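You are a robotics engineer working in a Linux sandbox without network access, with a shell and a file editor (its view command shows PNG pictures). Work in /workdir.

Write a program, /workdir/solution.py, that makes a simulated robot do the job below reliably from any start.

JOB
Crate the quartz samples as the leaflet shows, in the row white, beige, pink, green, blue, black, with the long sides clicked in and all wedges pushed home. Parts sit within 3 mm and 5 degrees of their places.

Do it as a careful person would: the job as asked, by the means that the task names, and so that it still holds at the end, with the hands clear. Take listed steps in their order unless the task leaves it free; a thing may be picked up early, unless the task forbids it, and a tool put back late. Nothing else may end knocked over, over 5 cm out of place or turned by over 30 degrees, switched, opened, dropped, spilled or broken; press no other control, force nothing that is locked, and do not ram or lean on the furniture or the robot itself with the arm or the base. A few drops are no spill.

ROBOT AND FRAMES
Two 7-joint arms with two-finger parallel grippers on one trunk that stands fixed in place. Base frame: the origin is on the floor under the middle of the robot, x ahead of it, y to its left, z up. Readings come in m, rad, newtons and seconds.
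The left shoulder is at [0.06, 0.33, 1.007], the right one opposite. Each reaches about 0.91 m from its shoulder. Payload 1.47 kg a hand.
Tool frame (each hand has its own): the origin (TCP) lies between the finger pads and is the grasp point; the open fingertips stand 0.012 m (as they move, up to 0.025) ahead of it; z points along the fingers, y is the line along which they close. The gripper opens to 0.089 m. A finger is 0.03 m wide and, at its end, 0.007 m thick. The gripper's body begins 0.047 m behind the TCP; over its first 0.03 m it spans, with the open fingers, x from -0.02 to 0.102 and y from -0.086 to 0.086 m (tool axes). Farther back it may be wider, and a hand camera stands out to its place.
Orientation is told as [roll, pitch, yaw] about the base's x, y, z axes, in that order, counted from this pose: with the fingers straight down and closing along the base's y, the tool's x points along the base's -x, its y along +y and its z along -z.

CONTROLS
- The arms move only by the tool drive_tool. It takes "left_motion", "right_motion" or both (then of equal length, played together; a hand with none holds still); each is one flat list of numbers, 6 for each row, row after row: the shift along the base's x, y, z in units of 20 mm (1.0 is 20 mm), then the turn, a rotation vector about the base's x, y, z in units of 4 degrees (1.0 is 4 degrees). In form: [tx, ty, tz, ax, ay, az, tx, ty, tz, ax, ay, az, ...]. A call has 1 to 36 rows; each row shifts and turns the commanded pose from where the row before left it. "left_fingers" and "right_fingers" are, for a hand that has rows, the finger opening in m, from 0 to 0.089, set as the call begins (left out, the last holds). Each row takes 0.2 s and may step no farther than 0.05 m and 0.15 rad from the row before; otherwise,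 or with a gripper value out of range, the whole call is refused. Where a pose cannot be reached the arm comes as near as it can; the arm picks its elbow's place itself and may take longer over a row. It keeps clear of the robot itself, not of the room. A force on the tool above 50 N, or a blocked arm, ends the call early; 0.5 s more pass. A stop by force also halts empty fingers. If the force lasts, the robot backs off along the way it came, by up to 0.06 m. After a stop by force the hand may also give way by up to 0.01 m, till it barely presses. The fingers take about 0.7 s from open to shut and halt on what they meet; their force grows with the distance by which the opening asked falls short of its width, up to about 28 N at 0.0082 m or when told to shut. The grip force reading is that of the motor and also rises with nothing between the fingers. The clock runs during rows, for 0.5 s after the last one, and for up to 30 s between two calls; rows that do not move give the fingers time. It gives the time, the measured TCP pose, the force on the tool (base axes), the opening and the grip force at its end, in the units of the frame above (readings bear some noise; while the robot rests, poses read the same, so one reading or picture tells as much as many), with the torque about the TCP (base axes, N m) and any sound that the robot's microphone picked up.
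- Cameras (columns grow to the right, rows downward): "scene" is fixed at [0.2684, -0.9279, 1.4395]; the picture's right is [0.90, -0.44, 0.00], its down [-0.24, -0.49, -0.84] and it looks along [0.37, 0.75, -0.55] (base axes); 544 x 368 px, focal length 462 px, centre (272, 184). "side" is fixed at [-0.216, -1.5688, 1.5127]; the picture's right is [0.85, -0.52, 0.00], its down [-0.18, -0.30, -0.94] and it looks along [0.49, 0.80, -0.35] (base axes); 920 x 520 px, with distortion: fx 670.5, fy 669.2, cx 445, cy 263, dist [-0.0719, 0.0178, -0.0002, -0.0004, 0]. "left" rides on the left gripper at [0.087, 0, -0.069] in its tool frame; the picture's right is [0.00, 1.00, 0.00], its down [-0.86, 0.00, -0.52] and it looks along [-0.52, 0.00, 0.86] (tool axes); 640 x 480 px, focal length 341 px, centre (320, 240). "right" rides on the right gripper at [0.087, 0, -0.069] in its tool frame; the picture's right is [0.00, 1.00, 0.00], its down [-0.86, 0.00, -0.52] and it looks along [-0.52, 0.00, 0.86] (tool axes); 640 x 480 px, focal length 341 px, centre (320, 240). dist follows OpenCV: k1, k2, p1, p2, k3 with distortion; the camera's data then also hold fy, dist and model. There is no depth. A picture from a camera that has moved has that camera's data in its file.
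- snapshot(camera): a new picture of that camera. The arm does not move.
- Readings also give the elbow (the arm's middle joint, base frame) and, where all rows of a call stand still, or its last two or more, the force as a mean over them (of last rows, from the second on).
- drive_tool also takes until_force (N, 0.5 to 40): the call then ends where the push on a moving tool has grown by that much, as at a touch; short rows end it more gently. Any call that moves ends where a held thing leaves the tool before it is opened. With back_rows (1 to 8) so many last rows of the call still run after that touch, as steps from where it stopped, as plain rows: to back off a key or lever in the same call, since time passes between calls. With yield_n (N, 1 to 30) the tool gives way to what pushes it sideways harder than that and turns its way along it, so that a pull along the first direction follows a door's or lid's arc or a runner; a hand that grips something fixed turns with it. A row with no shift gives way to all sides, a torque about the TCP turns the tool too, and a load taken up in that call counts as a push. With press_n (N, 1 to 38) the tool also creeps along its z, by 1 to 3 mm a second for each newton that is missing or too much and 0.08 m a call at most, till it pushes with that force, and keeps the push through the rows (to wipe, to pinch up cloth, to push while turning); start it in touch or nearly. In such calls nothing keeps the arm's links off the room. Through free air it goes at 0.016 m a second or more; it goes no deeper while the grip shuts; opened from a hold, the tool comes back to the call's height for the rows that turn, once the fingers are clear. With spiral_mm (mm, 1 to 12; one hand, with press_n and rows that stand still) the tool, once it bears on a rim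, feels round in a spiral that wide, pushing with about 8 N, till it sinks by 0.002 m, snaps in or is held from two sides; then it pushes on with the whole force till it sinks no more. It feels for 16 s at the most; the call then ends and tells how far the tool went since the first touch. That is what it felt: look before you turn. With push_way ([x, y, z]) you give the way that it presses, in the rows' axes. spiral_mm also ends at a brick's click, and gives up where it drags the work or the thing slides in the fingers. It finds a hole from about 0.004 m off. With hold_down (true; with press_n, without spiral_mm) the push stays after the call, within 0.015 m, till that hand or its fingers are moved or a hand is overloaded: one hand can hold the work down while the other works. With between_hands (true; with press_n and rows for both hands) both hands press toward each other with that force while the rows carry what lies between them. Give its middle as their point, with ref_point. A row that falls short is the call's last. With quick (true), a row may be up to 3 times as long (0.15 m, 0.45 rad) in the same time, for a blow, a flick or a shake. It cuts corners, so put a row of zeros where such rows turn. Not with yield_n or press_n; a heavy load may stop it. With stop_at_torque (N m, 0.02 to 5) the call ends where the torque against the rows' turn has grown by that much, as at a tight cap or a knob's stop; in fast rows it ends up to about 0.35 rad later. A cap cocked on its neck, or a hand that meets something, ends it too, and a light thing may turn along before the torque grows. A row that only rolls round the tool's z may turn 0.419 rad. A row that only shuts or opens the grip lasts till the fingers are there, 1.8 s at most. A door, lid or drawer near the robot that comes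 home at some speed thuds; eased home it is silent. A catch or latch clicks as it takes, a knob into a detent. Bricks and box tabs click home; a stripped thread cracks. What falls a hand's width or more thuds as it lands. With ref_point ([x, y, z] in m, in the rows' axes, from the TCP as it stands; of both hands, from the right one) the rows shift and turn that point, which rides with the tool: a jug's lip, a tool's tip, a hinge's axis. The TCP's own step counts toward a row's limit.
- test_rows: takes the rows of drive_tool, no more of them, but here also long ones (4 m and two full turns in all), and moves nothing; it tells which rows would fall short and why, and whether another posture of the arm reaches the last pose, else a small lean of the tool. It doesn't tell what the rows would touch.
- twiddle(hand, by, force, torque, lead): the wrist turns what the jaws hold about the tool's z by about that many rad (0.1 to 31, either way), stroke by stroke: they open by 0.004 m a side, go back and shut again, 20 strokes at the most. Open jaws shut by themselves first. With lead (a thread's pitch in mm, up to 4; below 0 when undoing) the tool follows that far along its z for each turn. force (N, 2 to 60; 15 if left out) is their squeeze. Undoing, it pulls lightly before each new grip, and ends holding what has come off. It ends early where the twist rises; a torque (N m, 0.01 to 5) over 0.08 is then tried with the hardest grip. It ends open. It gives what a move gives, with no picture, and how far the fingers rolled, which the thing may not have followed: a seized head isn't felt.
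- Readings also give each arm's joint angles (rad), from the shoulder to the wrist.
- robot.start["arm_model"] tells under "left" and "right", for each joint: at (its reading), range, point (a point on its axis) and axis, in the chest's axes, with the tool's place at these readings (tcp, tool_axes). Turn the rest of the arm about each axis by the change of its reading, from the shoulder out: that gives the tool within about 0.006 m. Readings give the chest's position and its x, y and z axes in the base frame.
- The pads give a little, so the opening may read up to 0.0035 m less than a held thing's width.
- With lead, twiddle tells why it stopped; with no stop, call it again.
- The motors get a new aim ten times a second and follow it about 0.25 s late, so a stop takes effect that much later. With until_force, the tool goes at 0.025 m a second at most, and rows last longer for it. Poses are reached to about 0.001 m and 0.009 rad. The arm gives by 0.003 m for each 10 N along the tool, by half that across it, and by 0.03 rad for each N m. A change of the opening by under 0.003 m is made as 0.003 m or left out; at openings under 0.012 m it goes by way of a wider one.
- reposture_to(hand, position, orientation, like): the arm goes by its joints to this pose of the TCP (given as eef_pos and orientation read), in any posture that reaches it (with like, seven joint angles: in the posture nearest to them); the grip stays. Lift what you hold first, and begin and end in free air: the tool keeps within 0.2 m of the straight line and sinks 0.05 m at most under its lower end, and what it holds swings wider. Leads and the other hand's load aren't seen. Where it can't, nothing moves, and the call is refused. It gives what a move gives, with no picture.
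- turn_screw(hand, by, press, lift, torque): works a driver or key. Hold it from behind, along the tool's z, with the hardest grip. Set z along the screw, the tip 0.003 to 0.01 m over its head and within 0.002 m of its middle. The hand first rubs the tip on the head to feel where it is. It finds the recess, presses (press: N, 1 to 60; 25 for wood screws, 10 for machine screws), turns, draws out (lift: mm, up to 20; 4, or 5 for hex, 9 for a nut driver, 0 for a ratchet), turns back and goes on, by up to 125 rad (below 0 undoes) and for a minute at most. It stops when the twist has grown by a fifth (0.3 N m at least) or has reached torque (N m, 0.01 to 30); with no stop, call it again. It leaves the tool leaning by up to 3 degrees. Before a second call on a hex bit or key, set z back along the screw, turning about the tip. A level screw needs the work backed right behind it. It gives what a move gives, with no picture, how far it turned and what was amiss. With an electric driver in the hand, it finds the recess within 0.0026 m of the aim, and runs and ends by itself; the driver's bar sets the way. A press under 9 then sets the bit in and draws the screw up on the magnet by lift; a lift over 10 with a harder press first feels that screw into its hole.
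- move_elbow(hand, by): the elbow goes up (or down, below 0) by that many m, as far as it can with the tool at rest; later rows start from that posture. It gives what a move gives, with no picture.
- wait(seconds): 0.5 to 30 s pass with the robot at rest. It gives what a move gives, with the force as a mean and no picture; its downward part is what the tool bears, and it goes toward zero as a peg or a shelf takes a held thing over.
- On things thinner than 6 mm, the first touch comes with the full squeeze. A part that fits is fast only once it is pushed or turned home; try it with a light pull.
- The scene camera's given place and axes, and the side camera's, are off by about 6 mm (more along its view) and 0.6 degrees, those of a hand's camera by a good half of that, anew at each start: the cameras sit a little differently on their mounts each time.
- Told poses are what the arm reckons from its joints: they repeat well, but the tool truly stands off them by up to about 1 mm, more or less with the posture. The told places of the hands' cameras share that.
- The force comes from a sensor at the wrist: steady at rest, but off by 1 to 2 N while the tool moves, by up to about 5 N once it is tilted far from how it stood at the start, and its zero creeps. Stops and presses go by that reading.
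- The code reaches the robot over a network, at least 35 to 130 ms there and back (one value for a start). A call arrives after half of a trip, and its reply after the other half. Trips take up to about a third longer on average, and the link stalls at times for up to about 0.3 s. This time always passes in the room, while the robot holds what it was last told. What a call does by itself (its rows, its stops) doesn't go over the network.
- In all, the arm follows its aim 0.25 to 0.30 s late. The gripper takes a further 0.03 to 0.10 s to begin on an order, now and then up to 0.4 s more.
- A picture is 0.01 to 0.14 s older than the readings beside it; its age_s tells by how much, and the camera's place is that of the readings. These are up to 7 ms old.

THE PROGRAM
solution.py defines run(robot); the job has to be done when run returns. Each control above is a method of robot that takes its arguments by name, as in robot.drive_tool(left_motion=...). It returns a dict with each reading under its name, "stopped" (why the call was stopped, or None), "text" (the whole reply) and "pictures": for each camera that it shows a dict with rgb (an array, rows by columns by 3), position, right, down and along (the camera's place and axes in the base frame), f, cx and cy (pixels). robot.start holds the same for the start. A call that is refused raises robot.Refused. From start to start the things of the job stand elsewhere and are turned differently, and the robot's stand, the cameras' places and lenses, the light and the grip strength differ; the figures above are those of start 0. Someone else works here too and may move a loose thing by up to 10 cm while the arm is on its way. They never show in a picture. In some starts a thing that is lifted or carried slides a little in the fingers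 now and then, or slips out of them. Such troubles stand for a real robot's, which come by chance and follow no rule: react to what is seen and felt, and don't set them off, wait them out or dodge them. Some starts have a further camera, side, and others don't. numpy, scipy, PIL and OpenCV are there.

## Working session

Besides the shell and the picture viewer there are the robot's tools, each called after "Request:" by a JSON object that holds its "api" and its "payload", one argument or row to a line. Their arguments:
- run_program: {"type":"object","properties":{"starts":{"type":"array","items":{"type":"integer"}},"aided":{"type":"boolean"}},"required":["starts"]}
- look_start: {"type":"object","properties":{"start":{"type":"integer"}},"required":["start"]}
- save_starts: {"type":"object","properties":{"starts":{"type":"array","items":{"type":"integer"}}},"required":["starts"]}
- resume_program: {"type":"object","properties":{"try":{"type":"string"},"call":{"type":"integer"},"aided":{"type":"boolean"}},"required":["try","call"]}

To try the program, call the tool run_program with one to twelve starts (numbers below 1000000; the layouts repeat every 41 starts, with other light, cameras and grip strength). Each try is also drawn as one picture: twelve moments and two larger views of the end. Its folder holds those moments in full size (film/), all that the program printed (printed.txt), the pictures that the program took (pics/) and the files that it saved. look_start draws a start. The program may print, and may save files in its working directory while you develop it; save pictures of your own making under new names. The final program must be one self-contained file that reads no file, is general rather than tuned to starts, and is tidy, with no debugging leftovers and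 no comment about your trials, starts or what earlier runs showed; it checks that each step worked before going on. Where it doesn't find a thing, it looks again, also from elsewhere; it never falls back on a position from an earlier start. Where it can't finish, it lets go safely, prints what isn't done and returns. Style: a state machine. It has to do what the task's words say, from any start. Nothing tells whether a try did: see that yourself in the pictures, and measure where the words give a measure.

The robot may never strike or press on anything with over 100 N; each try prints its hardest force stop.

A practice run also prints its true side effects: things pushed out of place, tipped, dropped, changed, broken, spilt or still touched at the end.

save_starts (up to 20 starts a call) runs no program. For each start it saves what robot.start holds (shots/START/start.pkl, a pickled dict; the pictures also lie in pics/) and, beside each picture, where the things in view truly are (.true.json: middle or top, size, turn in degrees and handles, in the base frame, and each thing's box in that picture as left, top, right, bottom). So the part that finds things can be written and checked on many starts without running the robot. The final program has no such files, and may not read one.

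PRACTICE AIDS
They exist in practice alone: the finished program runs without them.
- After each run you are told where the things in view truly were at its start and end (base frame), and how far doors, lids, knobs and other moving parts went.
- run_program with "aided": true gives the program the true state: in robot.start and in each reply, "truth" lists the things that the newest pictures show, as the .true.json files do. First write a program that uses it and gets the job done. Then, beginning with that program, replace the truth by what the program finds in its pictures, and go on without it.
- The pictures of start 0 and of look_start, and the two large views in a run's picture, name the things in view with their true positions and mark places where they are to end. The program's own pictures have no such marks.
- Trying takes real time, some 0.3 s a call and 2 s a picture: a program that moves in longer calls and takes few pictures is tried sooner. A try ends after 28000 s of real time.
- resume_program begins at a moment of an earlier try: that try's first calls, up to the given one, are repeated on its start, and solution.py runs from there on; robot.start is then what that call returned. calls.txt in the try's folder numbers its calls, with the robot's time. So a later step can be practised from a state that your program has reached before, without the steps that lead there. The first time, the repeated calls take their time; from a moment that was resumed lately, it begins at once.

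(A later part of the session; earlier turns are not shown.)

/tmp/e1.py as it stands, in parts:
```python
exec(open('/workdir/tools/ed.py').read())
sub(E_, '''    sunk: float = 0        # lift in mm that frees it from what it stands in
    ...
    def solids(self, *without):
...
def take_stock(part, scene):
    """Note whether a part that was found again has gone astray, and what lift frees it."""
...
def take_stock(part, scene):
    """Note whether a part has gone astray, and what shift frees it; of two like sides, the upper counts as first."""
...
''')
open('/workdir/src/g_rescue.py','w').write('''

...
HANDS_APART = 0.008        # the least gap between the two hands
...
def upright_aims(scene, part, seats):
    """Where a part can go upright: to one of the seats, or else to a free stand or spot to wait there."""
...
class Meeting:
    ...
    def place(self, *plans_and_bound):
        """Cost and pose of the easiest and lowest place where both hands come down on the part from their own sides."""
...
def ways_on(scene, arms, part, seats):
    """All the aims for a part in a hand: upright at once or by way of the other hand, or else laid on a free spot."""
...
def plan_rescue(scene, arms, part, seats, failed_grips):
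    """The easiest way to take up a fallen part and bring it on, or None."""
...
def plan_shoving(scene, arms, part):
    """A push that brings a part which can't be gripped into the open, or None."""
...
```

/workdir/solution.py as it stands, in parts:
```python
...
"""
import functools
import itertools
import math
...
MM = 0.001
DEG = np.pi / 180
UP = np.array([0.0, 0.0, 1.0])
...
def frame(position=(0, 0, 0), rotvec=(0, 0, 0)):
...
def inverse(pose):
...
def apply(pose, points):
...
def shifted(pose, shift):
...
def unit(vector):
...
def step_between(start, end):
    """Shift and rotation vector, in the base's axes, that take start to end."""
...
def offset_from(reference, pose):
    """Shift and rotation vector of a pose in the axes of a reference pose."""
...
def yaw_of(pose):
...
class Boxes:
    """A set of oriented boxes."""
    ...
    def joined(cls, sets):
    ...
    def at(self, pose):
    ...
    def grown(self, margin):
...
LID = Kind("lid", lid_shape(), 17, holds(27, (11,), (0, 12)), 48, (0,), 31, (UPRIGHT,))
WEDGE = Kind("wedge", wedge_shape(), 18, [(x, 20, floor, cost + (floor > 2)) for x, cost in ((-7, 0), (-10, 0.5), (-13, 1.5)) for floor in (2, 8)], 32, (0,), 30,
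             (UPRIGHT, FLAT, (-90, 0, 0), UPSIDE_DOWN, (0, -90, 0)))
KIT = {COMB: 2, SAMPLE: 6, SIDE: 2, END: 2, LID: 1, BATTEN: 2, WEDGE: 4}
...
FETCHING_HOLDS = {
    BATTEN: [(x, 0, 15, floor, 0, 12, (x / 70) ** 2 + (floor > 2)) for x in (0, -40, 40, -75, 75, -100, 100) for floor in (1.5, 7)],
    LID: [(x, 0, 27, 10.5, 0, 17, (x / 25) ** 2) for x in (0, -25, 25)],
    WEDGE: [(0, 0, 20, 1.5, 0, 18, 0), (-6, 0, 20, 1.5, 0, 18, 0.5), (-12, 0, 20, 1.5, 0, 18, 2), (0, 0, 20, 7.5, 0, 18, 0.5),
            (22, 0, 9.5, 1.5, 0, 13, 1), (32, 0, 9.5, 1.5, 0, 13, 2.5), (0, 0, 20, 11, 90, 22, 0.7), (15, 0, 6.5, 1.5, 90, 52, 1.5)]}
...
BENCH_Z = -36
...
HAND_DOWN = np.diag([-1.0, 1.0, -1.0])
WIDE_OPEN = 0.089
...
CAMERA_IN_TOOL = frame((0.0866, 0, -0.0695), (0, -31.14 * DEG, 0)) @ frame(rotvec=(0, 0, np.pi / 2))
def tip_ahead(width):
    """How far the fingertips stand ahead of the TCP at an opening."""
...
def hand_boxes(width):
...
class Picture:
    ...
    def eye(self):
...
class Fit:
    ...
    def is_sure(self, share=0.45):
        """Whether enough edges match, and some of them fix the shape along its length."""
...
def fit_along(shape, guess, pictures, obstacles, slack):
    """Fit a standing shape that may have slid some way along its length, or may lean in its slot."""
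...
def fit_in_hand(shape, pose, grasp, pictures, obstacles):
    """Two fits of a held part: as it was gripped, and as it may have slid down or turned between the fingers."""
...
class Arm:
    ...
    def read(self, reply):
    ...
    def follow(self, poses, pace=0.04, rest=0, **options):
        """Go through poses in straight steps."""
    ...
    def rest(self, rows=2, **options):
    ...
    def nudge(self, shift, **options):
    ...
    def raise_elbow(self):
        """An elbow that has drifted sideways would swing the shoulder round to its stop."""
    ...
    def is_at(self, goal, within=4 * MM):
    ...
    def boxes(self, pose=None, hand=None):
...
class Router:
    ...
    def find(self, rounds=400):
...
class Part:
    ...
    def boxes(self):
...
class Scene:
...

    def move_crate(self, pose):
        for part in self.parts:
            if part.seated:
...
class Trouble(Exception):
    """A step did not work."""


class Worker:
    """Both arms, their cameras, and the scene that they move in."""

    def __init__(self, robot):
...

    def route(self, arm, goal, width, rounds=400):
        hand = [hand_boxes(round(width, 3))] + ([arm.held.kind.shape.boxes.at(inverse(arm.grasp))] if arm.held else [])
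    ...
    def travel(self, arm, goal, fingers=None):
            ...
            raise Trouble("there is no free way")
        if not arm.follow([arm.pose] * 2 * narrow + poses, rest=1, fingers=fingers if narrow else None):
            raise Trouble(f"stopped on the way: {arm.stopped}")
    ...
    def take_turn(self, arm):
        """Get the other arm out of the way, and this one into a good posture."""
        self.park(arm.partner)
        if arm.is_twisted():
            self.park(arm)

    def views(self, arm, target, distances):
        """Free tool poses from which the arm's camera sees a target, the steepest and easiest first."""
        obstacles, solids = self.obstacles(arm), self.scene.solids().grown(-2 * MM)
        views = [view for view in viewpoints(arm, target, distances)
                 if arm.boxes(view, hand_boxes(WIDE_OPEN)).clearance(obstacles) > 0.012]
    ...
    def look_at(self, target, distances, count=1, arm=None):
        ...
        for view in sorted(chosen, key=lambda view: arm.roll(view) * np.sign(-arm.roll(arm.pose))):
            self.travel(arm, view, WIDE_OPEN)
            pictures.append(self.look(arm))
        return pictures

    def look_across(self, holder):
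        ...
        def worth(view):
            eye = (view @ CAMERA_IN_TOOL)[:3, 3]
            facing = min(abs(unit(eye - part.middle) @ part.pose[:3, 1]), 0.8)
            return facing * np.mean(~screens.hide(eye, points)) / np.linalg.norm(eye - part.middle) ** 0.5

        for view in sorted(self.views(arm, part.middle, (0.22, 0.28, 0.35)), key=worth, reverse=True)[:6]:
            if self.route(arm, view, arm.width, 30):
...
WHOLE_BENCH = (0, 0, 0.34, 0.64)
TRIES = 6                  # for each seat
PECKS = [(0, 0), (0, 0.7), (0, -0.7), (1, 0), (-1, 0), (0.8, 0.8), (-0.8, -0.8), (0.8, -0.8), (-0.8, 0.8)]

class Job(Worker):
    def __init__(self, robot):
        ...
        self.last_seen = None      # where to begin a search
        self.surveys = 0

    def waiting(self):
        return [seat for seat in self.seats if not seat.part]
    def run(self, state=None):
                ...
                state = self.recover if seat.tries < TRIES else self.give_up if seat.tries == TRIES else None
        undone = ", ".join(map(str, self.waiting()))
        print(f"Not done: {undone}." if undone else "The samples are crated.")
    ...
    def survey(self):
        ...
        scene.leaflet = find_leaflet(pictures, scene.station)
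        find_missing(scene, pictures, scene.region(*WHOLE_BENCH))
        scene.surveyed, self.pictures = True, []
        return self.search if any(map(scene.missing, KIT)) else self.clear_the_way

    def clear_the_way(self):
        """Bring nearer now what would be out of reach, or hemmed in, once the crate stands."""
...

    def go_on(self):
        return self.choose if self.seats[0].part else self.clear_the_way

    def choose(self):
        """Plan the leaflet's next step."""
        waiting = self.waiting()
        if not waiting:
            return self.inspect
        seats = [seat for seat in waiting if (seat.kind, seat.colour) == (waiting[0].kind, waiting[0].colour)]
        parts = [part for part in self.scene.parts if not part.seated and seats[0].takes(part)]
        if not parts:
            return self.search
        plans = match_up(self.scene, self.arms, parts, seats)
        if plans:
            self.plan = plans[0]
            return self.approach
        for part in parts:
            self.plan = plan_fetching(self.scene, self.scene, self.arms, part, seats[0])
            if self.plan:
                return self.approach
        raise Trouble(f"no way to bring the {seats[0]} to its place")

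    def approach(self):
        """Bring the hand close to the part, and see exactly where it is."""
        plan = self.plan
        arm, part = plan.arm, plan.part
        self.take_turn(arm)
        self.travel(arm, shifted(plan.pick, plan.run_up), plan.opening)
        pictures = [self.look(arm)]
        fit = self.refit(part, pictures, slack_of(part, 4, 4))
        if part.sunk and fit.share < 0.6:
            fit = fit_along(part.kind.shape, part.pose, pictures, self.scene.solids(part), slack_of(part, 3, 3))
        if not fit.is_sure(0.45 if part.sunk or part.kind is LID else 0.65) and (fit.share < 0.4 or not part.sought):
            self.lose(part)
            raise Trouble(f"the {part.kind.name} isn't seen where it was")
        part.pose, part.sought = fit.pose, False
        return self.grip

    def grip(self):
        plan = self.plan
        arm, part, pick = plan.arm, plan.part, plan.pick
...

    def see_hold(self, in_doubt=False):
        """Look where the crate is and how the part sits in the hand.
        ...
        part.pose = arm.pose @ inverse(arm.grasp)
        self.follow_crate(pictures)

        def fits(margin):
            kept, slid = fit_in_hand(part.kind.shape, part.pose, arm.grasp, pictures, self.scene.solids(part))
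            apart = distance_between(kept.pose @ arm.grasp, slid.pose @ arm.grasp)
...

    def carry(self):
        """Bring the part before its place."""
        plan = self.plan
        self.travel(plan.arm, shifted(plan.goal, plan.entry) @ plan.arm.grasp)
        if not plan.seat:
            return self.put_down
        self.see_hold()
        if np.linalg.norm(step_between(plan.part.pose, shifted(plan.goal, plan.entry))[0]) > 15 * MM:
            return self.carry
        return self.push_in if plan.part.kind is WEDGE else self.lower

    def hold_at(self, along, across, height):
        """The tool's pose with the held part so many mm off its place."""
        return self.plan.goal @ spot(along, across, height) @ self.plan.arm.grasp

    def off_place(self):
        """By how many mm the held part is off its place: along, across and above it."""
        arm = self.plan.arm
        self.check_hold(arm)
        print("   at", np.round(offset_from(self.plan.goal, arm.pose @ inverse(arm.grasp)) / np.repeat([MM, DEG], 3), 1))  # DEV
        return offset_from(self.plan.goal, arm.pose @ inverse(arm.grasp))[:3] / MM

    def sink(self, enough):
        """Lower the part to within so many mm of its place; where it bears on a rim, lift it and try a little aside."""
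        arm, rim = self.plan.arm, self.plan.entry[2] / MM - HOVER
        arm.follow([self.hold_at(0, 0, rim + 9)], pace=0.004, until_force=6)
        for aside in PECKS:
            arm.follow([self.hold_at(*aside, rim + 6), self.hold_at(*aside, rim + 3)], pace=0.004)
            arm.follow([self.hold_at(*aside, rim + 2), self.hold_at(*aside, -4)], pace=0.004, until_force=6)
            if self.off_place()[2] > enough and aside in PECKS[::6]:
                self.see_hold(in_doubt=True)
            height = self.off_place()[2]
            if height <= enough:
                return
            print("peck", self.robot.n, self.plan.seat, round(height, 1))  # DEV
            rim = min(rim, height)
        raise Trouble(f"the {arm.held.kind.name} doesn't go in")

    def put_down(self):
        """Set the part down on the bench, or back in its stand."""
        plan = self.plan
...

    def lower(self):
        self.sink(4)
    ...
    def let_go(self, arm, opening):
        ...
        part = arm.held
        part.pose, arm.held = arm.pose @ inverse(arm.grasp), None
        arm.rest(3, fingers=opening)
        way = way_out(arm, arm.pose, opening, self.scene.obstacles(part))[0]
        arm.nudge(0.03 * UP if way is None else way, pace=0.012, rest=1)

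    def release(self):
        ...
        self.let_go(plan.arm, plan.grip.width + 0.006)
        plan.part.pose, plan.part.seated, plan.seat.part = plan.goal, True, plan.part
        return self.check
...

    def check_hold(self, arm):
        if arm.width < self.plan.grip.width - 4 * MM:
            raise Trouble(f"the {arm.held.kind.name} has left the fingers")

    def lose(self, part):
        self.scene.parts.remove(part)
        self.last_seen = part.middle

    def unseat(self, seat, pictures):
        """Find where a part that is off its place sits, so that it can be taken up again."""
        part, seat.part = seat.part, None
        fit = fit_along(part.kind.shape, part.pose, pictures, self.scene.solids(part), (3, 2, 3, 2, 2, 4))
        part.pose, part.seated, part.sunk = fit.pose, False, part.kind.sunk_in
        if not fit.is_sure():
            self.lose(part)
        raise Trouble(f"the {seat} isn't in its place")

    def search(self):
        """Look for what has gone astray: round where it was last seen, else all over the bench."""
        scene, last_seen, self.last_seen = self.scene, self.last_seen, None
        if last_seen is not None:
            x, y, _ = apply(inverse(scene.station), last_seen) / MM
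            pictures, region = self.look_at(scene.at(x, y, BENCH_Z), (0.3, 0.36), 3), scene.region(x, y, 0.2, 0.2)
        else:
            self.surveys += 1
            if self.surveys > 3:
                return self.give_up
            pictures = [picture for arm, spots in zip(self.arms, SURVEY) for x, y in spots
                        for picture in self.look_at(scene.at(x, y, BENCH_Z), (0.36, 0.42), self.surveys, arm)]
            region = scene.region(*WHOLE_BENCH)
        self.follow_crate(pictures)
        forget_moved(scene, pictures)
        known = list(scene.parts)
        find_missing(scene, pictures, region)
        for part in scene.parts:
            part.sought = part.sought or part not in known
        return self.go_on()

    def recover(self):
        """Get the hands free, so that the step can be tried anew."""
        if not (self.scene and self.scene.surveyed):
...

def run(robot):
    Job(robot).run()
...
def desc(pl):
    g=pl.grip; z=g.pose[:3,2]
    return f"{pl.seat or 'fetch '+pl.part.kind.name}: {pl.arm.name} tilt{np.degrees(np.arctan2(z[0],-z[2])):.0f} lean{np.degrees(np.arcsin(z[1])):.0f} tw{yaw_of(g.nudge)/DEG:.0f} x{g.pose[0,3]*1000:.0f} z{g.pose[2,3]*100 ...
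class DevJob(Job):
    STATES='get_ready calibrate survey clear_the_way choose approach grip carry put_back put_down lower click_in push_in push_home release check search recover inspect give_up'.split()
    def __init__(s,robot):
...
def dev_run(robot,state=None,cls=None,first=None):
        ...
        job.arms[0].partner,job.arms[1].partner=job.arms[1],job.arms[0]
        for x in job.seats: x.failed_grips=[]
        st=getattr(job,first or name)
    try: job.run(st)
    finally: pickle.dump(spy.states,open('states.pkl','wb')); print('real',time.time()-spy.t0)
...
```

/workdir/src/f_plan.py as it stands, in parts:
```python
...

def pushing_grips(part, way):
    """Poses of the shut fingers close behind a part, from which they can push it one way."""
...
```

```bash
cd /workdir; cat > /tmp/head.py <<'EOF'

# --------------------------------------------------------------------------
# Planning a grasp
# --------------------------------------------------------------------------

AWKWARD = 4.5              # a plan that costs more is better split in two


@dataclass(eq=False)
class Grip:
    pose: np.ndarray       # of the tool in the part's frame, once the fingers are shut
    width: float
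    cost: float
    nudge: np.ndarray      # how the fingers move the part as they shut
    span: float            # what the part takes up between the fingers before that
    seats: bool = False    # whether it serves to put the part into its seat


def grip_pose(place, top, floor, turn, width):
    """The tool, turned from straight down, with what its pads cover between floor and top centred over a place."""
    pose = np.eye(4)
    pose[:3, :3] = turn[:3, :3] @ HAND_DOWN
    tip = tip_ahead(width)
    lowest = apply(pose, [(x, y, tip) for x in (-0.013, 0.013) for y in (-width / 2 - 0.007, width / 2 + 0.007)])[:, 2].min()
    pad = apply(pose, [(x * MM, 0, tip - z * MM) for x in range(-13, 14, 2) for z in range(0, 38, 2)])
    covering = pad[pad[:, 2] <= max(lowest + top - floor, pad[:, 2].min())]
    return shifted(pose, np.r_[place - covering.mean(0)[:2], floor - lowest])


def shows_an_end(shape, pose):
    """Whether the camera of a hand at this pose has one of a shape's two ends in its picture."""
    _, down, ahead = apply(inverse(pose @ CAMERA_IN_TOOL), [(x, 0, shape.high[2]) for x in (shape.low[0], shape.high[0])]).T
    return np.any(np.abs(down) < 0.67 * ahead)


EOF
cat /tmp/head.py src/f_plan.py > /tmp/f.py && mv /tmp/f.py src/f_plan.py
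python3 - <<'EOF'
s=open('/tmp/e1.py').read()
a=s.index("open('/workdir/src/g_rescue.py'")
exec(s[a:])
EOF
cat > /tmp/e2.py <<'EOF'
exec(open('/workdir/tools/ed.py').read())
sub(A,'import functools\n','import contextlib\nimport functools\n')
sub(H,'''    """A step did not work."""
''','''    """A step did not work."""


class NoWay(Trouble):
    """There is no free way to a pose; nothing has moved."""
''')
between(H,'    def route(self','        if not arm.follow([arm.pose] * 2','''    def route(self, arm, goal, width, rounds):
        """A free way for the hand and for what it holds, even if that slides down on the way."""
        hand = [hand_boxes(round(width, 3))]
        for sag in (0, arm.held.kind.hover * MM - Router.MARGIN) if arm.held else ():
            hand.append(arm.held.kind.shape.boxes.at(inverse(arm.pose) @ shifted(arm.held_pose(), -sag * UP)))
        return Router(arm, Boxes.joined(hand), self.obstacles(arm), arm.pose, goal).find(rounds)

    def travel(self, arm, goal, fingers=None, rounds=400):
        """Go to a pose; the fingers narrow before the hand leaves, and widen when it has arrived."""
        arm.raise_elbow()
        narrow = fingers is not None and fingers < arm.width - 3 * MM
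        poses = self.route(arm, goal, fingers if narrow else arm.width, rounds)
        if poses is None:
            raise NoWay("there is no free way")
''')
sub(H,'''        """Get the other arm out of the way, and this one into a good posture."""
        self.park(arm.partner)
''','''        """Get the other arm out of the way, unless it holds something out, and this one into a good posture."""
        if not arm.partner.held:
            self.park(arm.partner)
''')
sub(H,'def views(self, arm, target, distances):','def views(self, arm, target, distances, asides=(0, -22, 22)):')
sub(H,'viewpoints(arm, target, distances)','viewpoints(arm, target, distances, asides)')
sub(H,'''            self.travel(arm, view, WIDE_OPEN)
            pictures.append(self.look(arm))
        return pictures
''','''            with contextlib.suppress(NoWay):
                self.travel(arm, view, WIDE_OPEN)
                pictures.append(self.look(arm))
        return pictures
''')
sub(H,'@ part.pose[:3, 1]), 0.8)','@ holder.pose[:3, 1]), 0.8)')
between(H,'        for view in sorted(self.views(arm, part.middle, (0.22','    def move_crate(self, pose):\n        self.scene','''        views = self.views(arm, part.middle, (0.22, 0.28, 0.35), (0, -22, 22, -45, 45))
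        for view in sorted(views, key=worth, reverse=True)[:6]:
            with contextlib.suppress(NoWay):
                self.travel(arm, view, WIDE_OPEN, 30)
                break
        else:
            return []
        picture = self.look(arm)
        self.park(arm)
        return [picture]

''')
sub(H,'TRIES = 6                  # for each seat\n','TRIES = 12                 # for each seat\n')
between(H,'        self.surveys = 0\n\n    def waiting','        undone = ','''        self.searches = 0

    def waiting(self):
        """The seats that are next in the leaflet's order and take like parts."""
        seats = [seat for seat in self.seats if not seat.part]
        return [seat for seat in seats if (seat.kind, seat.colour) == (seats[0].kind, seats[0].colour)]

    def step(self):
        """The seat against which troubles count."""
        return (self.waiting() or self.seats[-1:])[0]

    def run(self, state=None):
        state = state or self.get_ready
        while state:
            try:
                state = state()
            except (Trouble, self.robot.Refused) as trouble:
                print(f"Trouble in {state.__name__}: {trouble}")
                print("   ^", self.robot.n)  # DEV
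                self.step().tries += 1
                self.step().failed_grips += [self.plan.grip] if self.plan else []
                state = None if state == self.give_up else self.give_up if self.step().tries > TRIES + 2 else self.recover
''')
sub(H,'undone = ", ".join(map(str, self.waiting()))','undone = ", ".join(str(seat) for seat in self.seats if not seat.part)')
sub(H,'''        find_missing(scene, pictures, scene.region(*WHOLE_BENCH))
''','''        find_laid_out(scene, pictures, scene.region(*WHOLE_BENCH))
        name_colours(scene, pictures)
''')
sub(H,'else self.clear_the_way\n\n    def clear_the_way','else self.go_on()\n\n    def clear_the_way')
between(H,'    def go_on(self):','    def move_crate(self, pose):\n        if self.plan','''    def go_on(self):
        if self.step().tries >= TRIES:
            return self.give_up
        if self.last_seen is not None:
            return self.search
        if any(part.astray for part in self.scene.parts):
            return self.rescue
        return self.choose if self.seats[0].part else self.clear_the_way

    def choose(self):
        """Plan the leaflet's next step."""
        seats = self.waiting()
        if not seats:
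            return self.inspect
        parts = [part for part in self.scene.parts if not part.seated and seats[0].takes(part)]
        if not parts:
            return self.search
        plans = match_up(self.scene, self.arms, parts, seats) or (
            plan_fetching(self.scene, self.scene, self.arms, part, seats[0]) for part in parts if part.kind in FETCHING_HOLDS)
        self.plan = next(filter(None, plans), None)
        if not self.plan:
            parts[0].astray = True
            return self.rescue
        return self.approach

    def approach(self):
        """Bring the hand close to the part, and see exactly where it is."""
        plan = self.plan
        arm, part = plan.arm, plan.part
        self.take_turn(arm)
        self.travel(arm, shifted(plan.pick, plan.run_up), plan.opening)
        pictures = [self.look(arm)]
        fit = self.refit(part, pictures, slack_of(part, 4, 4))
        if part.sunk and not part.astray and fit.share < 0.6:
            fit = fit_along(part.kind.shape, part.pose, pictures, self.scene.solids(part), slack_of(part, 3, 3))
        if fit.is_sure(0.45 if part.sunk or part.kind is LID else 0.65) or (fit.share > 0.4 and (part.sought or part.astray)):
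            part.pose = fit.pose
        elif arm.partner.held:
            self.check_hold(arm.partner)
        elif not (part.astray and fit.count < 12):
            self.lose(part)
            raise Trouble(f"the {part.kind.name} isn't seen where it was")
        part.sought = False
        return self.grip if plan.grip.width else self.shove

    def close_in(self):
        """Bring the fingers gently to their place at the part."""
        plan = self.plan
        arm, start = plan.arm, shifted(plan.pick, plan.run_up)
        plan.part.misses += 1
        arm.follow([start, shifted(plan.pick, 0.04 * unit(plan.run_up))], pace=0.015)
        if not arm.follow([plan.pick], pace=0.005, until_force=4):
            arm.nudge(MM * unit(plan.run_up))
        if not arm.is_at(plan.pick, 4.5 * MM):
            self.back_off(f"the fingers met something on their way to the {plan.part.kind.name}")

    def back_off(self, why):
        """Leave a part that could not be taken; it may have moved."""
        plan = self.plan
        plan.arm.held = None
        plan.arm.rest(3, fingers=plan.opening)
        plan.arm.follow([shifted(plan.pick, plan.run_up)], pace=0.01)
        self.last_seen = None if plan.arm.partner.held else plan.part.middle
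        raise Trouble(why)

    def grip(self):
        """Take the part, from where it rests or from the other hand."""
        plan = self.plan
        arm, part, giver = plan.arm, plan.part, plan.arm.partner
        self.close_in()
        arm.rest(3, fingers=0)
        if not -4 * MM < arm.width - plan.grip.width < max(2 * MM, plan.grip.span - plan.grip.width):
            self.back_off(f"the fingers didn't shut on the {part.kind.name}")
        miss, taken = offset_from(plan.pick, arm.pose), arm.pose
        arm.held, arm.held_width, arm.snapped = part, arm.width, False
        arm.grasp = plan.grip.pose @ frame(miss[:3] * (1, 0, 1), miss[3:] * (0, 1, 0))
        if giver.held:
            self.let_go(giver, giver.width + 0.012)
            part.pose = arm.held_pose()
            self.park(giver)
        elif not arm.follow([shifted(taken, shift) for shift in lift_of(part, plan.grip)], pace=0.005, until_force=20):
            self.check_hold(arm)
            arm.follow([taken], pace=0.005, until_force=30)
            self.back_off(f"the {part.kind.name} doesn't come free")
        part.sunk, part.misses = 0, 0
        return self.carry

''')
between(H,'    def see_hold(self','        self.follow_crate(pictures)\n\n        def fits','''    def see_hold(self, arm, in_doubt=False):
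        """Look where the crate is and how the part sits in the hand.

        A hand's own camera sees its part edge on; if that may have slid, the other hand has a look.
        """
        self.check_hold(arm)
        part, pictures = arm.held, [self.look(arm)]
        part.pose = arm.held_pose()
''')
sub(H,'fit_in_hand(part.kind.shape, part.pose','fit_in_hand(part.kind, part.pose')
between(H,'    def carry(self):','    def lower(self):','''    def carry(self):
        """Bring the part before its place."""
        plan = self.plan
        arm, part = plan.arm, plan.part
        self.travel(arm, shifted(plan.goal, plan.entry) @ arm.grasp)
        if plan.seat or part.astray:
            self.see_hold(arm, in_doubt=part.astray)
        if plan.handing:
            return self.hand_over
        if np.linalg.norm(step_between(arm.held_pose(), shifted(plan.goal, plan.entry))[0]) > 15 * MM:
            self.travel(arm, shifted(plan.goal, plan.entry) @ arm.grasp)
        return self.put_down if not plan.seat else self.push_in if part.kind is WEDGE else self.lower

    def level_axes(self):
        """Along the place, across it and up."""
        return frame(rotvec=(0, 0, yaw_of(self.plan.goal)))[:3, :3]

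    def hold_at(self, along, across, height):
        """The tool's pose with the held part so many mm off its place."""
        return shifted(self.plan.goal, self.level_axes() @ (along, across, height) * MM) @ self.plan.arm.grasp

    def off_place(self):
        """By how many mm the held part is off its place: along, across and above it."""
        arm = self.plan.arm
        self.check_hold(arm)
        print("   at", np.round(offset_from(self.plan.goal, arm.held_pose()) / np.repeat([MM, DEG], 3), 1))  # DEV
        return step_between(self.plan.goal, arm.held_pose())[0] @ self.level_axes() / MM

    def sink(self, enough):
        """Lower the part to within so many mm of its place; where it bears on a rim, lift it and try a little aside."""
        arm, kind = self.plan.arm, self.plan.part.kind
        rim = self.plan.entry[2] / MM - kind.hover
        for aside in PECKS:
            arm.follow([self.hold_at(*aside, rim + 8), self.hold_at(*aside, -4)], pace=0.004, until_force=6)
            if self.off_place()[2] > enough and aside in PECKS[::6]:
                self.see_hold(arm, in_doubt=True)
            height = self.off_place()[2]
            if height <= enough:
                return
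            print("peck", self.robot.n, self.plan.seat, round(height, 1))  # DEV
            rim = min(rim, height)
            arm.nudge(8 * MM * UP, pace=0.004)
        raise Trouble(f"the {kind.name} doesn't go in")

    def put_down(self):
        """Set the part down on the bench, or in a stand."""
        plan = self.plan
        part = plan.part
        self.sink(8)
        self.let_go(plan.arm, min(plan.grip.span + 0.01, plan.opening))
        part.pose, part.fetched = shifted(plan.goal, (part.pose - plan.goal)[:3, 3] * (1, 1, 0)), not part.astray
        take_stock(part, self.scene)
        fit = self.refit(part, [self.look(plan.arm)], slack_of(part, 8, 15))
        if fit.share > 0.4:
            part.pose = fit.pose
        return self.go_on()

''')
sub(H,'''                self.see_hold(in_doubt=True)
            if self.off_place()[0] > -1.5''','''                self.see_hold(arm, in_doubt=True)
            if self.off_place()[0] > -1.5''')
between(H,'        part.pose, arm.held = arm.pose @ inverse(arm.grasp), None','        arm.nudge(0.03 * UP if','''        part.pose, arm.held = arm.held_pose(), None
        arm.rest(3, fingers=opening)
        obstacles = [self.scene.obstacles(None if part.astray else part), arm.partner.boxes()]
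        way = way_out(arm, arm.pose, opening, Boxes.joined(obstacles))[0]
''')
sub(H,'plan.part.pose, plan.part.seated, plan.seat.part = plan.goal, True, plan.part','''plan.part.pose, plan.part.seated, plan.part.astray = plan.goal, True, False
        plan.seat.part = plan.part''')
sub(H,'''        self.surveys = 0
        return self.choose
''','''        self.searches = 0
        return self.go_on()
''')
between(H,'    def check_hold(self, arm):','def run(robot):','''    def check_hold(self, arm):
        if arm.has_dropped():
            raise Trouble(f"the {arm.held.kind.name} has left the fingers")

    def lose(self, part):
        self.scene.parts.remove(part)
        self.last_seen = part.middle

    def unseat(self, seat, pictures):
        """Find where a part that is off its place sits, so that it can be taken up again."""
        part, seat.part = seat.part, None
        fit = fit_along(part.kind.shape, part.pose, pictures, self.scene.solids(part), (3, 2, 3, 2, 2, 4))
        part.pose, part.seated = fit.pose, False
        take_stock(part, self.scene)
        if not fit.is_sure():
            self.lose(part)
        raise Trouble(f"the {seat} isn't in its place")

    def recover(self):
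        """Get the hands free, so that the step can be tried anew."""
        if not (self.scene and self.scene.surveyed):
            return self.calibrate if self.scene else self.get_ready
        for arm in self.arms:
            if arm.held and arm.has_dropped():
                arm.held.pose = arm.held_pose()
                self.lose(arm.held)
                arm.held = None
                arm.nudge(0.06 * UP, pace=0.012, until_force=10)
            if arm.held and arm is self.plan.arm:
                self.withdraw()
            if arm.fell_short:
                self.straighten(arm)
        return self.put_away if any(arm.held for arm in self.arms) else self.go_on()

    def withdraw(self):
        """Draw the held part out of its seat, if it is there."""
        plan = self.plan
        along, across, height = self.off_place()
        back, _, up = plan.entry @ self.level_axes() / MM
        if back - 8 < along < 8 and abs(across) < 8 and -8 < height < up:
            plan.arm.follow([self.hold_at(min(along, back), across, z) for z in (height, up)], pace=0.008)

    def put_away(self):
        """Find a place for a part that a hand holds and can't seat."""
        arm = next(arm for arm in self.arms if arm.held)
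        part, width = arm.held, arm.width + 2 * MM
        part.pose, part.astray = arm.held_pose(), True
        self.park(arm.partner)
        self.see_hold(arm, in_doubt=True)
        holding = Plan(arm, part, Grip(arm.grasp, width, 0, np.eye(4), width), 0, width + 0.006)
        plan = easiest([(0, holding)], ways_on(self.scene, self.arms, part, []))
        if not plan:
            raise Trouble(f"there is no place for the {part.kind.name}")
        self.plan = plan
        return self.carry

    def search(self):
        """Look for what has gone astray: round where it was last seen, else all over the bench."""
        scene = self.scene
        self.searches += 1
        if self.searches > 5:
            return self.give_up
        if self.last_seen is not None:
            x, y, z = apply(inverse(scene.station), self.last_seen) / MM
            target, region = scene.at(x, y, (z + 2 * BENCH_Z) / 3), scene.region(x, y, 0.22, 0.22)
            distances = ((0.26, 0.32), (0.36, 0.44))[self.searches > 1]
            near, far = sorted(self.arms, key=lambda arm: np.linalg.norm(arm.shoulder - target))
            pictures = self.look_at(target, distances, 4, near) + self.look_at(target, distances, 2, far)
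        else:
            pictures = [picture for arm, spots in zip(self.arms, SURVEY) for x, y in spots
                        for picture in self.look_at(scene.at(x, y, BENCH_Z), (0.36, 0.42), 2, arm)]
            region = scene.region(*WHOLE_BENCH)
        self.follow_crate(pictures)
        forget_moved(scene, pictures)
        for kind in filter(scene.missing, KIT):
            find_anywhere(kind, scene, pictures, region, [seat for seat in self.seats if not seat.part])
        name_colours(scene, pictures)
        if not any(map(scene.missing, KIT)):
            self.searches = 0
        if self.searches != 1:
            self.last_seen = None
        return self.go_on()

    def seats_for(self, part):
        return [seat for seat in self.waiting() if seat.takes(part)]

    def rescue(self):
        """Plan how a part that has fallen is taken up again, or else shoved to where it can be."""
        scene, step = self.scene, self.step()
        part = next(part for part in scene.parts if part.astray)
        step.tries += 1
        self.plan = (part.misses > 1 and plan_shoving(scene, self.arms, part)
                     or plan_rescue(scene, self.arms, part, self.seats_for(part), step.failed_grips)
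                     or plan_shoving(scene, self.arms, part))
        if not self.plan:
            self.lose(part)
            raise Trouble(f"there is no way to take up the {part.kind.name}")
        return self.approach

    def hand_over(self):
        """Plan how the other hand takes the part that is held out."""
        giver, part = self.plan.arm, self.plan.part
        giving = giver.boxes().grown(HANDS_APART - 3 * MM)
        takings = list(ways_to_take([giver.partner], part, upright_grips(part.kind), self.step().failed_grips,
                                    Boxes.joined([self.scene.obstacles(part), giving])))
        plan = easiest(takings, upright_aims(self.scene, part, self.seats_for(part)))
        if not plan:
            raise Trouble(f"the other hand can't take the {part.kind.name}")
        self.plan = plan
        return self.approach

    def shove(self):
        """Push a part along with the fingertips; it is then looked for anew."""
        plan = self.plan
        plan.arm.rest(3, fingers=0)
        self.close_in()
        plan.arm.nudge(-plan.entry - 7 * MM * unit(plan.entry), pace=0.005, until_force=6)
        part_pose = plan.arm.pose @ inverse(plan.grip.pose)
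        plan.arm.follow([shifted(plan.arm.pose, 8 * MM * unit(plan.entry) + lift * plan.run_up) for lift in (0, 1.5)], pace=0.01)
        plan.part.pose = part_pose
        self.lose(plan.part)
        return self.search

    def give_up(self):
        """Set down what a hand still holds, and take the hands away."""
        for arm in self.arms:
            if arm.held:
                arm.nudge((self.scene.bench - arm.pose[2, 3]) * UP, pace=0.005, until_force=3)
                self.let_go(arm, arm.width + 0.01)
        for arm in self.arms if self.scene else ():
            self.park(arm)


''')
sub(Y,"put_back put_down lower click_in push_in push_home release","put_away rescue hand_over shove put_down lower click_in push_in release")
sub(Y,'''    return f"{pl.seat or 'fetch '+pl.part.kind.name}:''','''    return f"{pl.seat or ('HAND ' if pl.handing else 'SHOVE ' if not g.width else '')+'fetch '+pl.part.kind.name}{' fetch-astray w%.0f'%(g.width*1000) if pl.part.astray else ''}:''')
sub(Y,"        for x in job.seats: x.failed_grips=[]\n","        for x in job.seats: x.failed_grips=[]\n        for a in job.arms: a.held_width=getattr(a,'held_width',a.width)\n")
EOF
python3 /tmp/e2.py; tools/build.sh z_run; python3 -m pyflakes solution.py 2>/dev/null | head -20; timeout 500 python3 tools/t2.py 0 38 30
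```

```text
2550 solution.py
0 [ 0.675 -0.03 ] batten 3.3 1.6 lid 0.9 wedge 0.7 0.9 
      FETCH [188.  62.] yaw-133 r=0.857 l tilt-51 lean8 tw-45 x9 c9.3 to [-140.  245.] -135 6s
      11s
38 [ 0.675 -0.03 ] batten 4.6 2.2 lid 0.9 wedge 0.6 1.1 
      FETCH [185.  45.] yaw51 r=0.860 l tilt-0 lean-50 tw15 x0 c6.9 to [-80. 220.] 180 7s
      16s
30 [0.675 0.02 ] batten 2.5 1.1 lid 1.5 wedge 0.6 0.6 
      FETCH [-80. 260.] yaw-111 r=0.538 r tilt-50 lean0 tw0 x9 c5.1 to [  40. -330.] 180 21s
      27s
```

```bash
cd /workdir; cat > tools/t19.py <<'EOF'
exec(open('/workdir/tools/lib.py').read())
rng=np.random.default_rng(int(sys.argv[1]))
def desc(pl):
    if not pl: return 'NONE'
    g=pl.grip; z=pl.pick[:3,2]
    what='shove %.0f'%(np.linalg.norm(pl.entry)*1000) if not g.width else 'seat' if pl.seat else 'hand z%.2f'%(pl.goal[2,3]) if pl.handing else 'up' if pl.goal[2,2]>0.9 else 'lay'
    return f"{what} {pl.arm.name[0]} w{g.width*1000:.0f} lean{np.degrees(np.arccos(-z[2])):.0f} c{pl.cost:.1f}"
for kind in [k for k in KIT if k.name[:3] in sys.argv[2].split(',')]:
    t=time.time(); print(kind.name,len(loose_grips(kind)),f'{time.time()-t:.0f}s')
    for trial in range(int(sys.argv[3])):
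        s=int(rng.choice([0,8,12,30,25])); sc=true_scene(s); R=robot_of(s); arms=[Arm(R,n) for n in('left','right')]; arms[0].partner,arms[1].partner=arms[::-1]
        seats=leaflet_steps(); sc=sc.foreseen(seats,kind); part=[p for p in sc.parts if p.kind is kind][0]
        seat=[x for x in seats if x.takes(part)][0]
        rests=[r for r in kind.resting_poses() if r[2,2]<0.5]
        rest=rests[trial%len(rests)]
        while True:
            x,y,yaw=rng.uniform((-190,-300,0),(120,300,360))
            part.pose=sc.station@spot(x,y,BENCH_Z,yaw)@rest
            if part.boxes.clearance(sc.things(part))>0.002: break
        take_stock(part,sc); t=time.time()
        pl=plan_rescue(sc,arms,part,[seat],[]); t1=time.time()-t
        if not pl: pl=plan_shoving(sc,arms,part)
        print('    ->',s,np.round([x,y,yaw]),'room %.0f'%(part.boxes.clearance(sc.things(part))*1000),desc(pl),f'{t1:.0f}s {time.time()-t:.0f}s',flush=True)
EOF
(timeout 550 python3 tools/t19.py 1 com,sam,lon 5 | grep -v STOCK > /tmp/a.txt 2>&1 &  timeout 550 python3 tools/t19.py 1 end,bat,wed 5 | grep -v STOCK > /tmp/b.txt 2>&1; wait); cat /tmp/a.txt /tmp/b.txt
```

```text
comb 2954 2s
    -> 12 [-110.  158.  251.] room 2 hand z0.81 l w30 leannan c5.5 8s 8s
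    -> 12 [116. 155. 130.] room 16 hand z0.86 l w30 lean0 c6.3 7s 7s
    -> 25 [-23. 164. 191.] room 5 hand z0.86 l w30 lean0 c6.5 10s 10s
    -> 30 [108.  88. 100.] room 3 lay l w20 lean40 c14.9 3s 3s
    -> 0 [-179. -273.  313.] room 5 hand z0.81 l w30 lean20 c6.5 7s 7s
sample 1780 1s
    -> 30 [ 87. 243.   9.] room 3 shove 150 l w0 lean40 c2.1 0s 1s
    -> 12 [-134. -127.   15.] room 5 lay l w80 lean0 c14.8 7s 7s
    -> 0 [-123. -109.  271.] room 3 NONE 0s 0s
    -> 0 [-185. -118.  271.] room 13 hand z0.80 r w80 lean0 c5.0 11s 11s
    -> 8 [-149. -133.   17.] room 7 hand z0.83 l w80 lean60 c9.1 8s 8s
long side 2972 3s
    -> 25 [109. 205. 354.] room 2 hand z0.82 l w36 lean20 c8.6 5s 5s
end 2990 3s
    -> 12 [-185. -118.  360.] room 6 NONE 2s 2s
    -> 12 [-162.  115.  180.] room 3 up l w41 lean40 c8.8 2s 2s
    -> 12 [-165. -129.  188.] room 6 up l w39 lean40 c8.0 2s 2s
    -> 30 [115. 221. 350.] room 4 shove 150 l w0 lean20 c3.7 0s 1s
    -> 30 [  97. -299.  185.] room 3 shove 150 r w0 lean40 c1.7 0s 1s
batten 1916 1s
    -> 12 [-121.  252.  346.] room 14 hand z0.87 l w15 lean20 c5.8 12s 12s
    -> 12 [-170. -109.  327.] room 13 hand z0.89 l w12 lean40 c6.5 12s 12s
    -> 25 [ 72. 193. 179.] room 4 hand z0.81 l w15 lean20 c6.2 12s 12s
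    -> 25 [-188. -235.   83.] room 6 hand z0.91 l w12 lean40 c6.7 10s 10s
    -> 8 [-151. -295.    8.] room 30 hand z0.92 l w15 leannan c6.1 18s 18s
wedge 1715 1s
    -> 12 [-169.  130.  272.] room 30 hand z0.81 l w10 lean20 c7.2 19s 19s
    -> 8 [100. 147. 130.] room 15 hand z0.97 l w10 lean20 c7.1 12s 12s
    -> 8 [-145. -169.  343.] room 7 lay l w18 lean0 c16.5 10s 10s
    -> 0 [  24. -263.   42.] room 8 up r w18 lean50 c6.0 15s 15s
    -> 30 [ 87. 235.  11.] room 30 hand z0.83 l w10 lean20 c7.9 11s 11s/workdir/tools/t19.py:7: RuntimeWarning: invalid value encountered in arccos
  return f"{what} {pl.arm.name[0]} w{g.width*1000:.0f} lean{np.degrees(np.arccos(-z[2])):.0f} c{pl.cost:.1f}"
/workdir/tools/t19.py:7: RuntimeWarning: invalid value encountered in arccos
  return f"{what} {pl.arm.name[0]} w{g.width*1000:.0f} lean{np.degrees(np.arccos(-z[2])):.0f} c{pl.cost:.1f}"
```

View /workdir/start0/pics/000_scene.png

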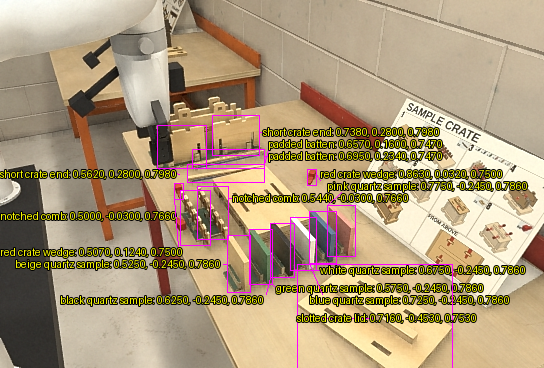

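```bash
cd /workdir; cat tools/truth.py; ls shots | tr '\n' ' '; ls runs | tail -12; python3 - <<'EOF'
import sys; sys.path.insert(0,'/workdir/tools')
from truth import truth
import numpy as np
print(' '.join(f'{s}:{truth(s)[0][0]:.3f}' for s in range(41)))
EOF
```

```text
import json,glob,numpy as np
def truth(s):
    th={}
    for f in glob.glob(f'/workdir/shots/{s%41}/pics/*.true.json'):
        for t in json.load(open(f))['things']: th[(t['name'],tuple(t['centre']))]=t
    o=np.array(sorted(k[1] for k in th if 'comb' in k[0])[0])
    return np.array([o[0]+0.175,o[1],0.776]),list(th.values())
0 1 10 11 12 13 14 15 16 17 18 19 2 20 21 22 23 24 25 26 27 28 29 3 30 31 32 33 34 35 36 37 38 39 4 5 6 7 8 9 021_start29
022_start0
022_start12
022_start38
022_start8
023_start40
023_start53
023_start55
023_start63
023_start71
023_start79
024_start40Traceback (most recent call last):
  File "<stdin>", line 4, in <module>
  File "<stdin>", line 4, in <genexpr>
  File "/workdir/tools/truth.py", line 6, in truth
    o=np.array(sorted(k[1] for k in th if 'comb' in k[0])[0])
               ~~~~~~~~~~~~~~~~~~~~~~~~~~~~~~~~~~~~~~~~~~^^^
IndexError: list index out of range
```

```bash
cd /workdir; cat > /tmp/e3.py <<'EOF'
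exec(open('/workdir/tools/ed.py').read())
G='g_rescue.py'
between(F,'def pushing_grips','@dataclass\nclass Plan','''def dragging_grips(part):
    """Poses of the shut fingers just over the middle of a fallen part."""
    grips, (x, y, z) = [], part.middle
    for yaw, tilt, aside in itertools.product(range(0, 360, 30), (0, -20, 20, -40, 40), (0, -0.015, 0.015)):
        turn = spot(0, 0, 0, yaw) @ frame(rotvec=(0, tilt * DEG, 0))
        pose = grip_pose((x, y) + aside * turn[:2, 1], z + 4 * MM, z, turn, 0)
        while hand_boxes(0).at(pose).clearance(part.boxes) < 3 * MM:
            pose = shifted(pose, 2 * MM * UP)
        tips = Boxes.of([(-12, 12, -7, 7, 20, 24)]).at(pose)
        if tips.clearance(part.boxes) < 6 * MM:
            grips.append(Grip(inverse(part.pose) @ pose, 0, (tilt / 30) ** 2 + 50 * abs(aside), np.eye(4), 0))
    return grips


''')
s=open('/workdir/src/'+G).read()
s=s[:s.index('def plan_shoving')]+'''def plan_dragging(scene, arms, part):
    """A drag that brings a part which can't be gripped into the open, or None; never twice quite the same."""
    things, obstacles, aims = scene.things(part), scene.obstacles(part), []
    x, y, _ = part.pose[:3, np.abs(part.pose[2, :3]).argmin()]
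    for heading in math.atan2(y, x) + np.arange(16) * np.pi / 8:
        way, rooms = np.array([math.cos(heading), math.sin(heading), 0]), []
        for length in np.arange(0.01, 0.16, 0.01):
            moved = part.boxes.at(frame(length * way + 4 * MM * UP))
            if moved.clearance(obstacles) < -0.06 * length or (way[0] < 0 and (part.middle + length * way)[0] < scene.at(-195, 0, 0)[0]):
                break
            rooms.append((moved.clearance(things) + 0.03 * length, length))
        room, length = max(rooms, default=(0, 0))
        if length > 0.015:
            aims.append(Aim([shifted(part.pose, length * way)], -length * way, obstacles, 4 - 100 * room + Router.random.uniform(0, 1)))
    return easiest(list(ways_to_take(arms, part, dragging_grips(part), [], obstacles)), aims)
'''
open('/workdir/src/'+G,'w').write(s)
sub(H,'plan_shoving','plan_dragging',2)
sub(H,'else self.shove','else self.drag')
sub(H,'or else shoved to','or else dragged to')
between(H,'    def shove(self):','    def give_up','''    def drag(self):
        """Draw a part along under the fingertips; it is then looked for anew."""
        plan = self.plan
        plan.arm.rest(3, fingers=0)
        self.close_in()
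        plan.arm.follow([plan.arm.pose] * 3 + [shifted(plan.arm.pose, -plan.entry)], pace=0.005,
                        press_n=8, yield_n=12, push_way=[0, 0, -1])
        plan.part.pose = plan.arm.pose @ inverse(plan.grip.pose)
        self.lose(plan.part)
        plan.arm.nudge(plan.run_up + 0.02 * UP, pace=0.01)
        return self.search

''')
sub(Y,'hand_over shove','hand_over drag'); sub(Y,"'SHOVE '","'DRAG '")
EOF
python3 /tmp/e3.py; sed -i 's/plan_shoving/plan_dragging/' tools/t19.py; tools/lg.sh 024_start40 180 215 150 | head -40; tools/build.sh z_run 024_start40 201
```

```text
   #180 t=388 r3 force=6 [574.9 -29.1 892.7] F=[-0.2, -0.6, -2.2] w=12.0  T=[0.07, -0.04, -0.01] J=[35 28 -6 91  4 61 28]
   #181 t=390 r2  [574.4 -28.1 886.7] F=[-0.4, -0.3, -1.9] w=12.0  T=[0.04, -0.05, -0.01] J=[36 29 -6 91  3 61 28]
   #182 t=392 r9 force=6 [575.2 -28.9 862.8] F=[-0.3, -0.5, -1.8] w=12.0 row 9 : FORCE T=[0.03, -0.07, -0.01] J=[35 30 -6 93  4 57 28]
   at [-0.2 -0.1  0.8 -0.1 -0.1 -0.2]
   at [-0.2 -0.1  0.8 -0.1 -0.1 -0.2]
-- release 182
   #183 t=394 r3 fingers=0.018 [575.3 -28.9 862.7] F=[-0.4, -0.3, -0.1] w=17.6  T=[0.05, -0.06, 0.0] J=[35 30 -6 93  4 57 28]
   #184 t=396 r7  [575.5 -29.2 922.7] F=[-0.3, -0.3, 0.0] w=17.6  T=[0.04, -0.06, -0.02] J=[35 27 -6 88  3 65 28]
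-- check 184
   fit crate [-0.2  0.3  0.4  0.  -0.   0. ] share 0.67 n 339 doubt [0.1 0.1 0.3 0.  0.  0.1] crate-station [-0.2  0.  -0.1  0.1]
   fit part [ 0.1  0.3 -0.2  0.  -0.3 -0.1] share 0.73 n 52 doubt [0.4 0.4 0.5 0.5 0.3 0.3]
-- choose 185
== #185 black sample: right tilt0 lean0 tw0 x-0 z76 open36 cost0.0
   #186 t=400 r16  [ 525.3 -194.2  881.8] F=[-0.3, -0.2, 0.0] w=17.6  T=[0.03, -0.04, -0.01] J=[ 37  10 -21 121   4  50 103]
   #187 t=401 r2 fingers=0.036 [ 525.3 -194.1  881.8] F=[-0.2, -0.2, -0.2] w=35.6  T=[0.03, -0.03, -0.02] J=[ 37  10 -21 121   4  50 103]
   fit part [ 0.1  0.3 -0.4 -0.1  0.   0.1] share 0.66 n 52 doubt [0.2 0.3 0.5 0.4 0.  0.3]
-- grip 188
   #189 t=402 r4  [ 525.1 -193.8  851.5] F=[-0.4, -0.3, 0.5] w=35.6  T=[0.05, -0.06, -0.01] J=[ 36  12 -21 123   6  46 102]
   #190 t=404 r6 force=4 [ 525.1 -193.5  821.3] F=[-0.4, -0.1, 0.1] w=35.6  T=[0.02, -0.05, -0.01] J=[ 36  16 -20 124   8  41 100]
   #191 t=406 r3 fingers=0.0 [ 525.1 -193.5  821.4] F=[-0.2, 0.0, -0.1] w=12.0  T=[0.01, -0.1, 0.01] J=[ 36  16 -20 124   8  41 100]
   #192 t=407 r6  [ 524.9 -193.4  863.4] F=[-0.3, -0.2, -2.3] w=12.0  T=[0.03, -0.05, -0.02] J=[ 36  11 -21 122   5  47 102]
-- carry 192
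   #193 t=412 r21  [575.2 -61.8 902. ] F=[-0.2, -0.1, -2.1] w=12.0  T=[0.03, -0.03, -0.01] J=[34 24 -8 96  4 60 25]
   fit crate [-0.3 -0.3  0.2  0.  -0.  -0. ] share 0.46 n 178 doubt [0.1 0.1 0.3 0.  0.  0.1] crate-station [-0.5 -0.2  0.2  0.1]
   fit hand 1 0.03 46 slid 0.26 34 [ -1.3   0.1 -15.3  -5.6] 
   #195 t=418 l22  [522.6  27.2 960.2] F=[-1.5, -2.2, 1.4] w=88.8  T=[0.32, -0.06, 0.28] J=[ 21   0   8 132  94  25  54]
   #197 t=423 l22  [ 548.1  560.  1069.4] F=[-0.4, -0.3, -0.1] w=88.8  T=[0.02, -0.08, -0.01] J=[ -9  10 -19  88   5  79  -5]
   fit crate across [ 0.1  0.5 -0.2  0.  -0.  -0.1] share 0.97 n 11 doubt [0.8 1.  0.6 0.  0.  0.4] crate-station [-0.4  0.2  0.  -0. ]
   fit hand 2 0.15 107 slid 0.31 103 [ -0.9   0.1 -10.9  -3.4] ACROSS
   SLID 197 black sample
   fit part [  3.7   0.1 -10.8   0.   -3.4  -0. ] share 0.31 n 103 doubt [0.3 0.3 0.3 0.1 0.3 0.2]
-- lower 197
   #198 t=424 r3 force=6 [574.3 -61.5 891.2] F=[-0.5, -0.7, -1.8] w=11.5  T=[0.0, -0.08, -0.02] J=[34 25 -8 96  4 59 25]
   #199 t=425 r2  [574.9 -61.  885.2] F=[-0.4, -0.8, -1.2] w=11.5  T=[-0.02, -0.07, -0.04] J=[34 25 -8 97  4 58 25]
   #200 t=427 r9 force=6 [574.1 -61.  866.6] F=[-0.1, -0.2, 0.1] w=0.0 row 6 : the held thing left the tool T=[0.03, -0.01, -0.01] J=[34 27 -7 98  4 5
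Trouble in lower: the sample has left the fingers
   ^ 200
-- recover 200
   #201 t=428 r4  [573.9 -60.9 906.4] F=[-0.5, -0.3, -0.6] w=0.0  T=[0.05, -0.07, -0.02] J=[34 24 -8 96  4 60 25]
-- search 201
2552 solution.pyresume at 201 search
```

Request:
{"api": "resume_program", "payload": {
  "try": "024_start40",
  "call": 201
}}

```text
start 40: the program ran to its end; ended at 596 s after 51 calls; force stops 0; side effects: none; picture: runs/025_start40/film.png
truly, at the start (base frame, m): notched comb middle [0.4, 0.02, 0.766], turned -90.0 degrees; short crate end middle [0.462, 0.33, 0.798], turned 0.0 degrees; padded batten middle [0.638, 0.265, 0.747], turned 3.0 degrees; notched comb middle [0.444, 0.02, 0.766], turned -90.0 degrees; short crate end middle [0.638, 0.33, 0.798], turned 0.0 degrees; padded batten middle [0.61, 0.23, 0.747], turned 0.0 degrees; white quartz sample middle [0.575, -0.195, 0.786], turned -90.0 degrees; beige quartz sample middle [0.425, -0.195, 0.786], turned -90.0 degrees; pink quartz sample middle [0.675, -0.195, 0.786], turned -90.0 degrees; green quartz sample middle [0.475, -0.195, 0.786], turned -90.0 degrees; blue quartz sample middle [0.625, -0.195, 0.786], turned -90.0 degrees; black quartz sample middle [0.525, -0.195, 0.786], turned -90.0 degrees; slotted crate lid middle [0.575, -0.429, 0.753], turned 84.0 degrees; red crate wedge middle [0.45, 0.168, 0.75], turned 180.0 degrees; red crate wedge middle [0.431, 0.235, 0.75], turned -116.0 degrees; red crate wedge middle [0.536, 0.193, 0.75], turned 85.0 degrees
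truly, at the end (base frame, m): notched comb middle [0.55, 0.021, 0.785], turned -89.0 degrees; short crate end middle [0.462, 0.33, 0.798], turned 0.0 degrees; padded batten middle [0.638, 0.265, 0.747], turned 3.0 degrees; notched comb middle [0.602, 0.022, 0.785], turned -90.0 degrees; short crate end middle [0.638, 0.33, 0.798], turned 0.0 degrees; padded batten middle [0.61, 0.23, 0.747], turned 0.0 degrees; white quartz sample middle [0.575, 0.104, 0.824], turned -180.0 degrees; beige quartz sample middle [0.577, 0.071, 0.824], turned 0.0 degrees; pink quartz sample middle [0.575, 0.038, 0.824], turned 0.0 degrees; green quartz sample middle [0.575, 0.006, 0.824], turned 0.0 degrees; blue quartz sample middle [0.576, -0.028, 0.824], turned 0.0 degrees; black quartz sample middle [0.576, -0.131, 0.77], turned 0.0 degrees; slotted crate lid middle [0.575, -0.429, 0.753], turned 84.0 degrees; red crate wedge middle [0.45, 0.168, 0.75], turned 180.0 degrees; red crate wedge middle [0.431, 0.235, 0.75], turned -116.0 degrees; red crate wedge middle [0.405, 0.181, 0.75], turned 0.0 degrees
STOCK sample True 16 [ 574.4 -130.7  769. ] [-0.    0.76  0.65]
== #215 DRAG fetch sample fetch-astray w0: right tilt0 lean-50 tw0 x-0 z71 open24 cost3.9
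STOP: lost
Not done: black sample, far long side, near long side, right end, left end, far batten, near batten, lid, far right wedge, far left wedge, near right wedge, near left wedge.
real 171.42408108711243
```

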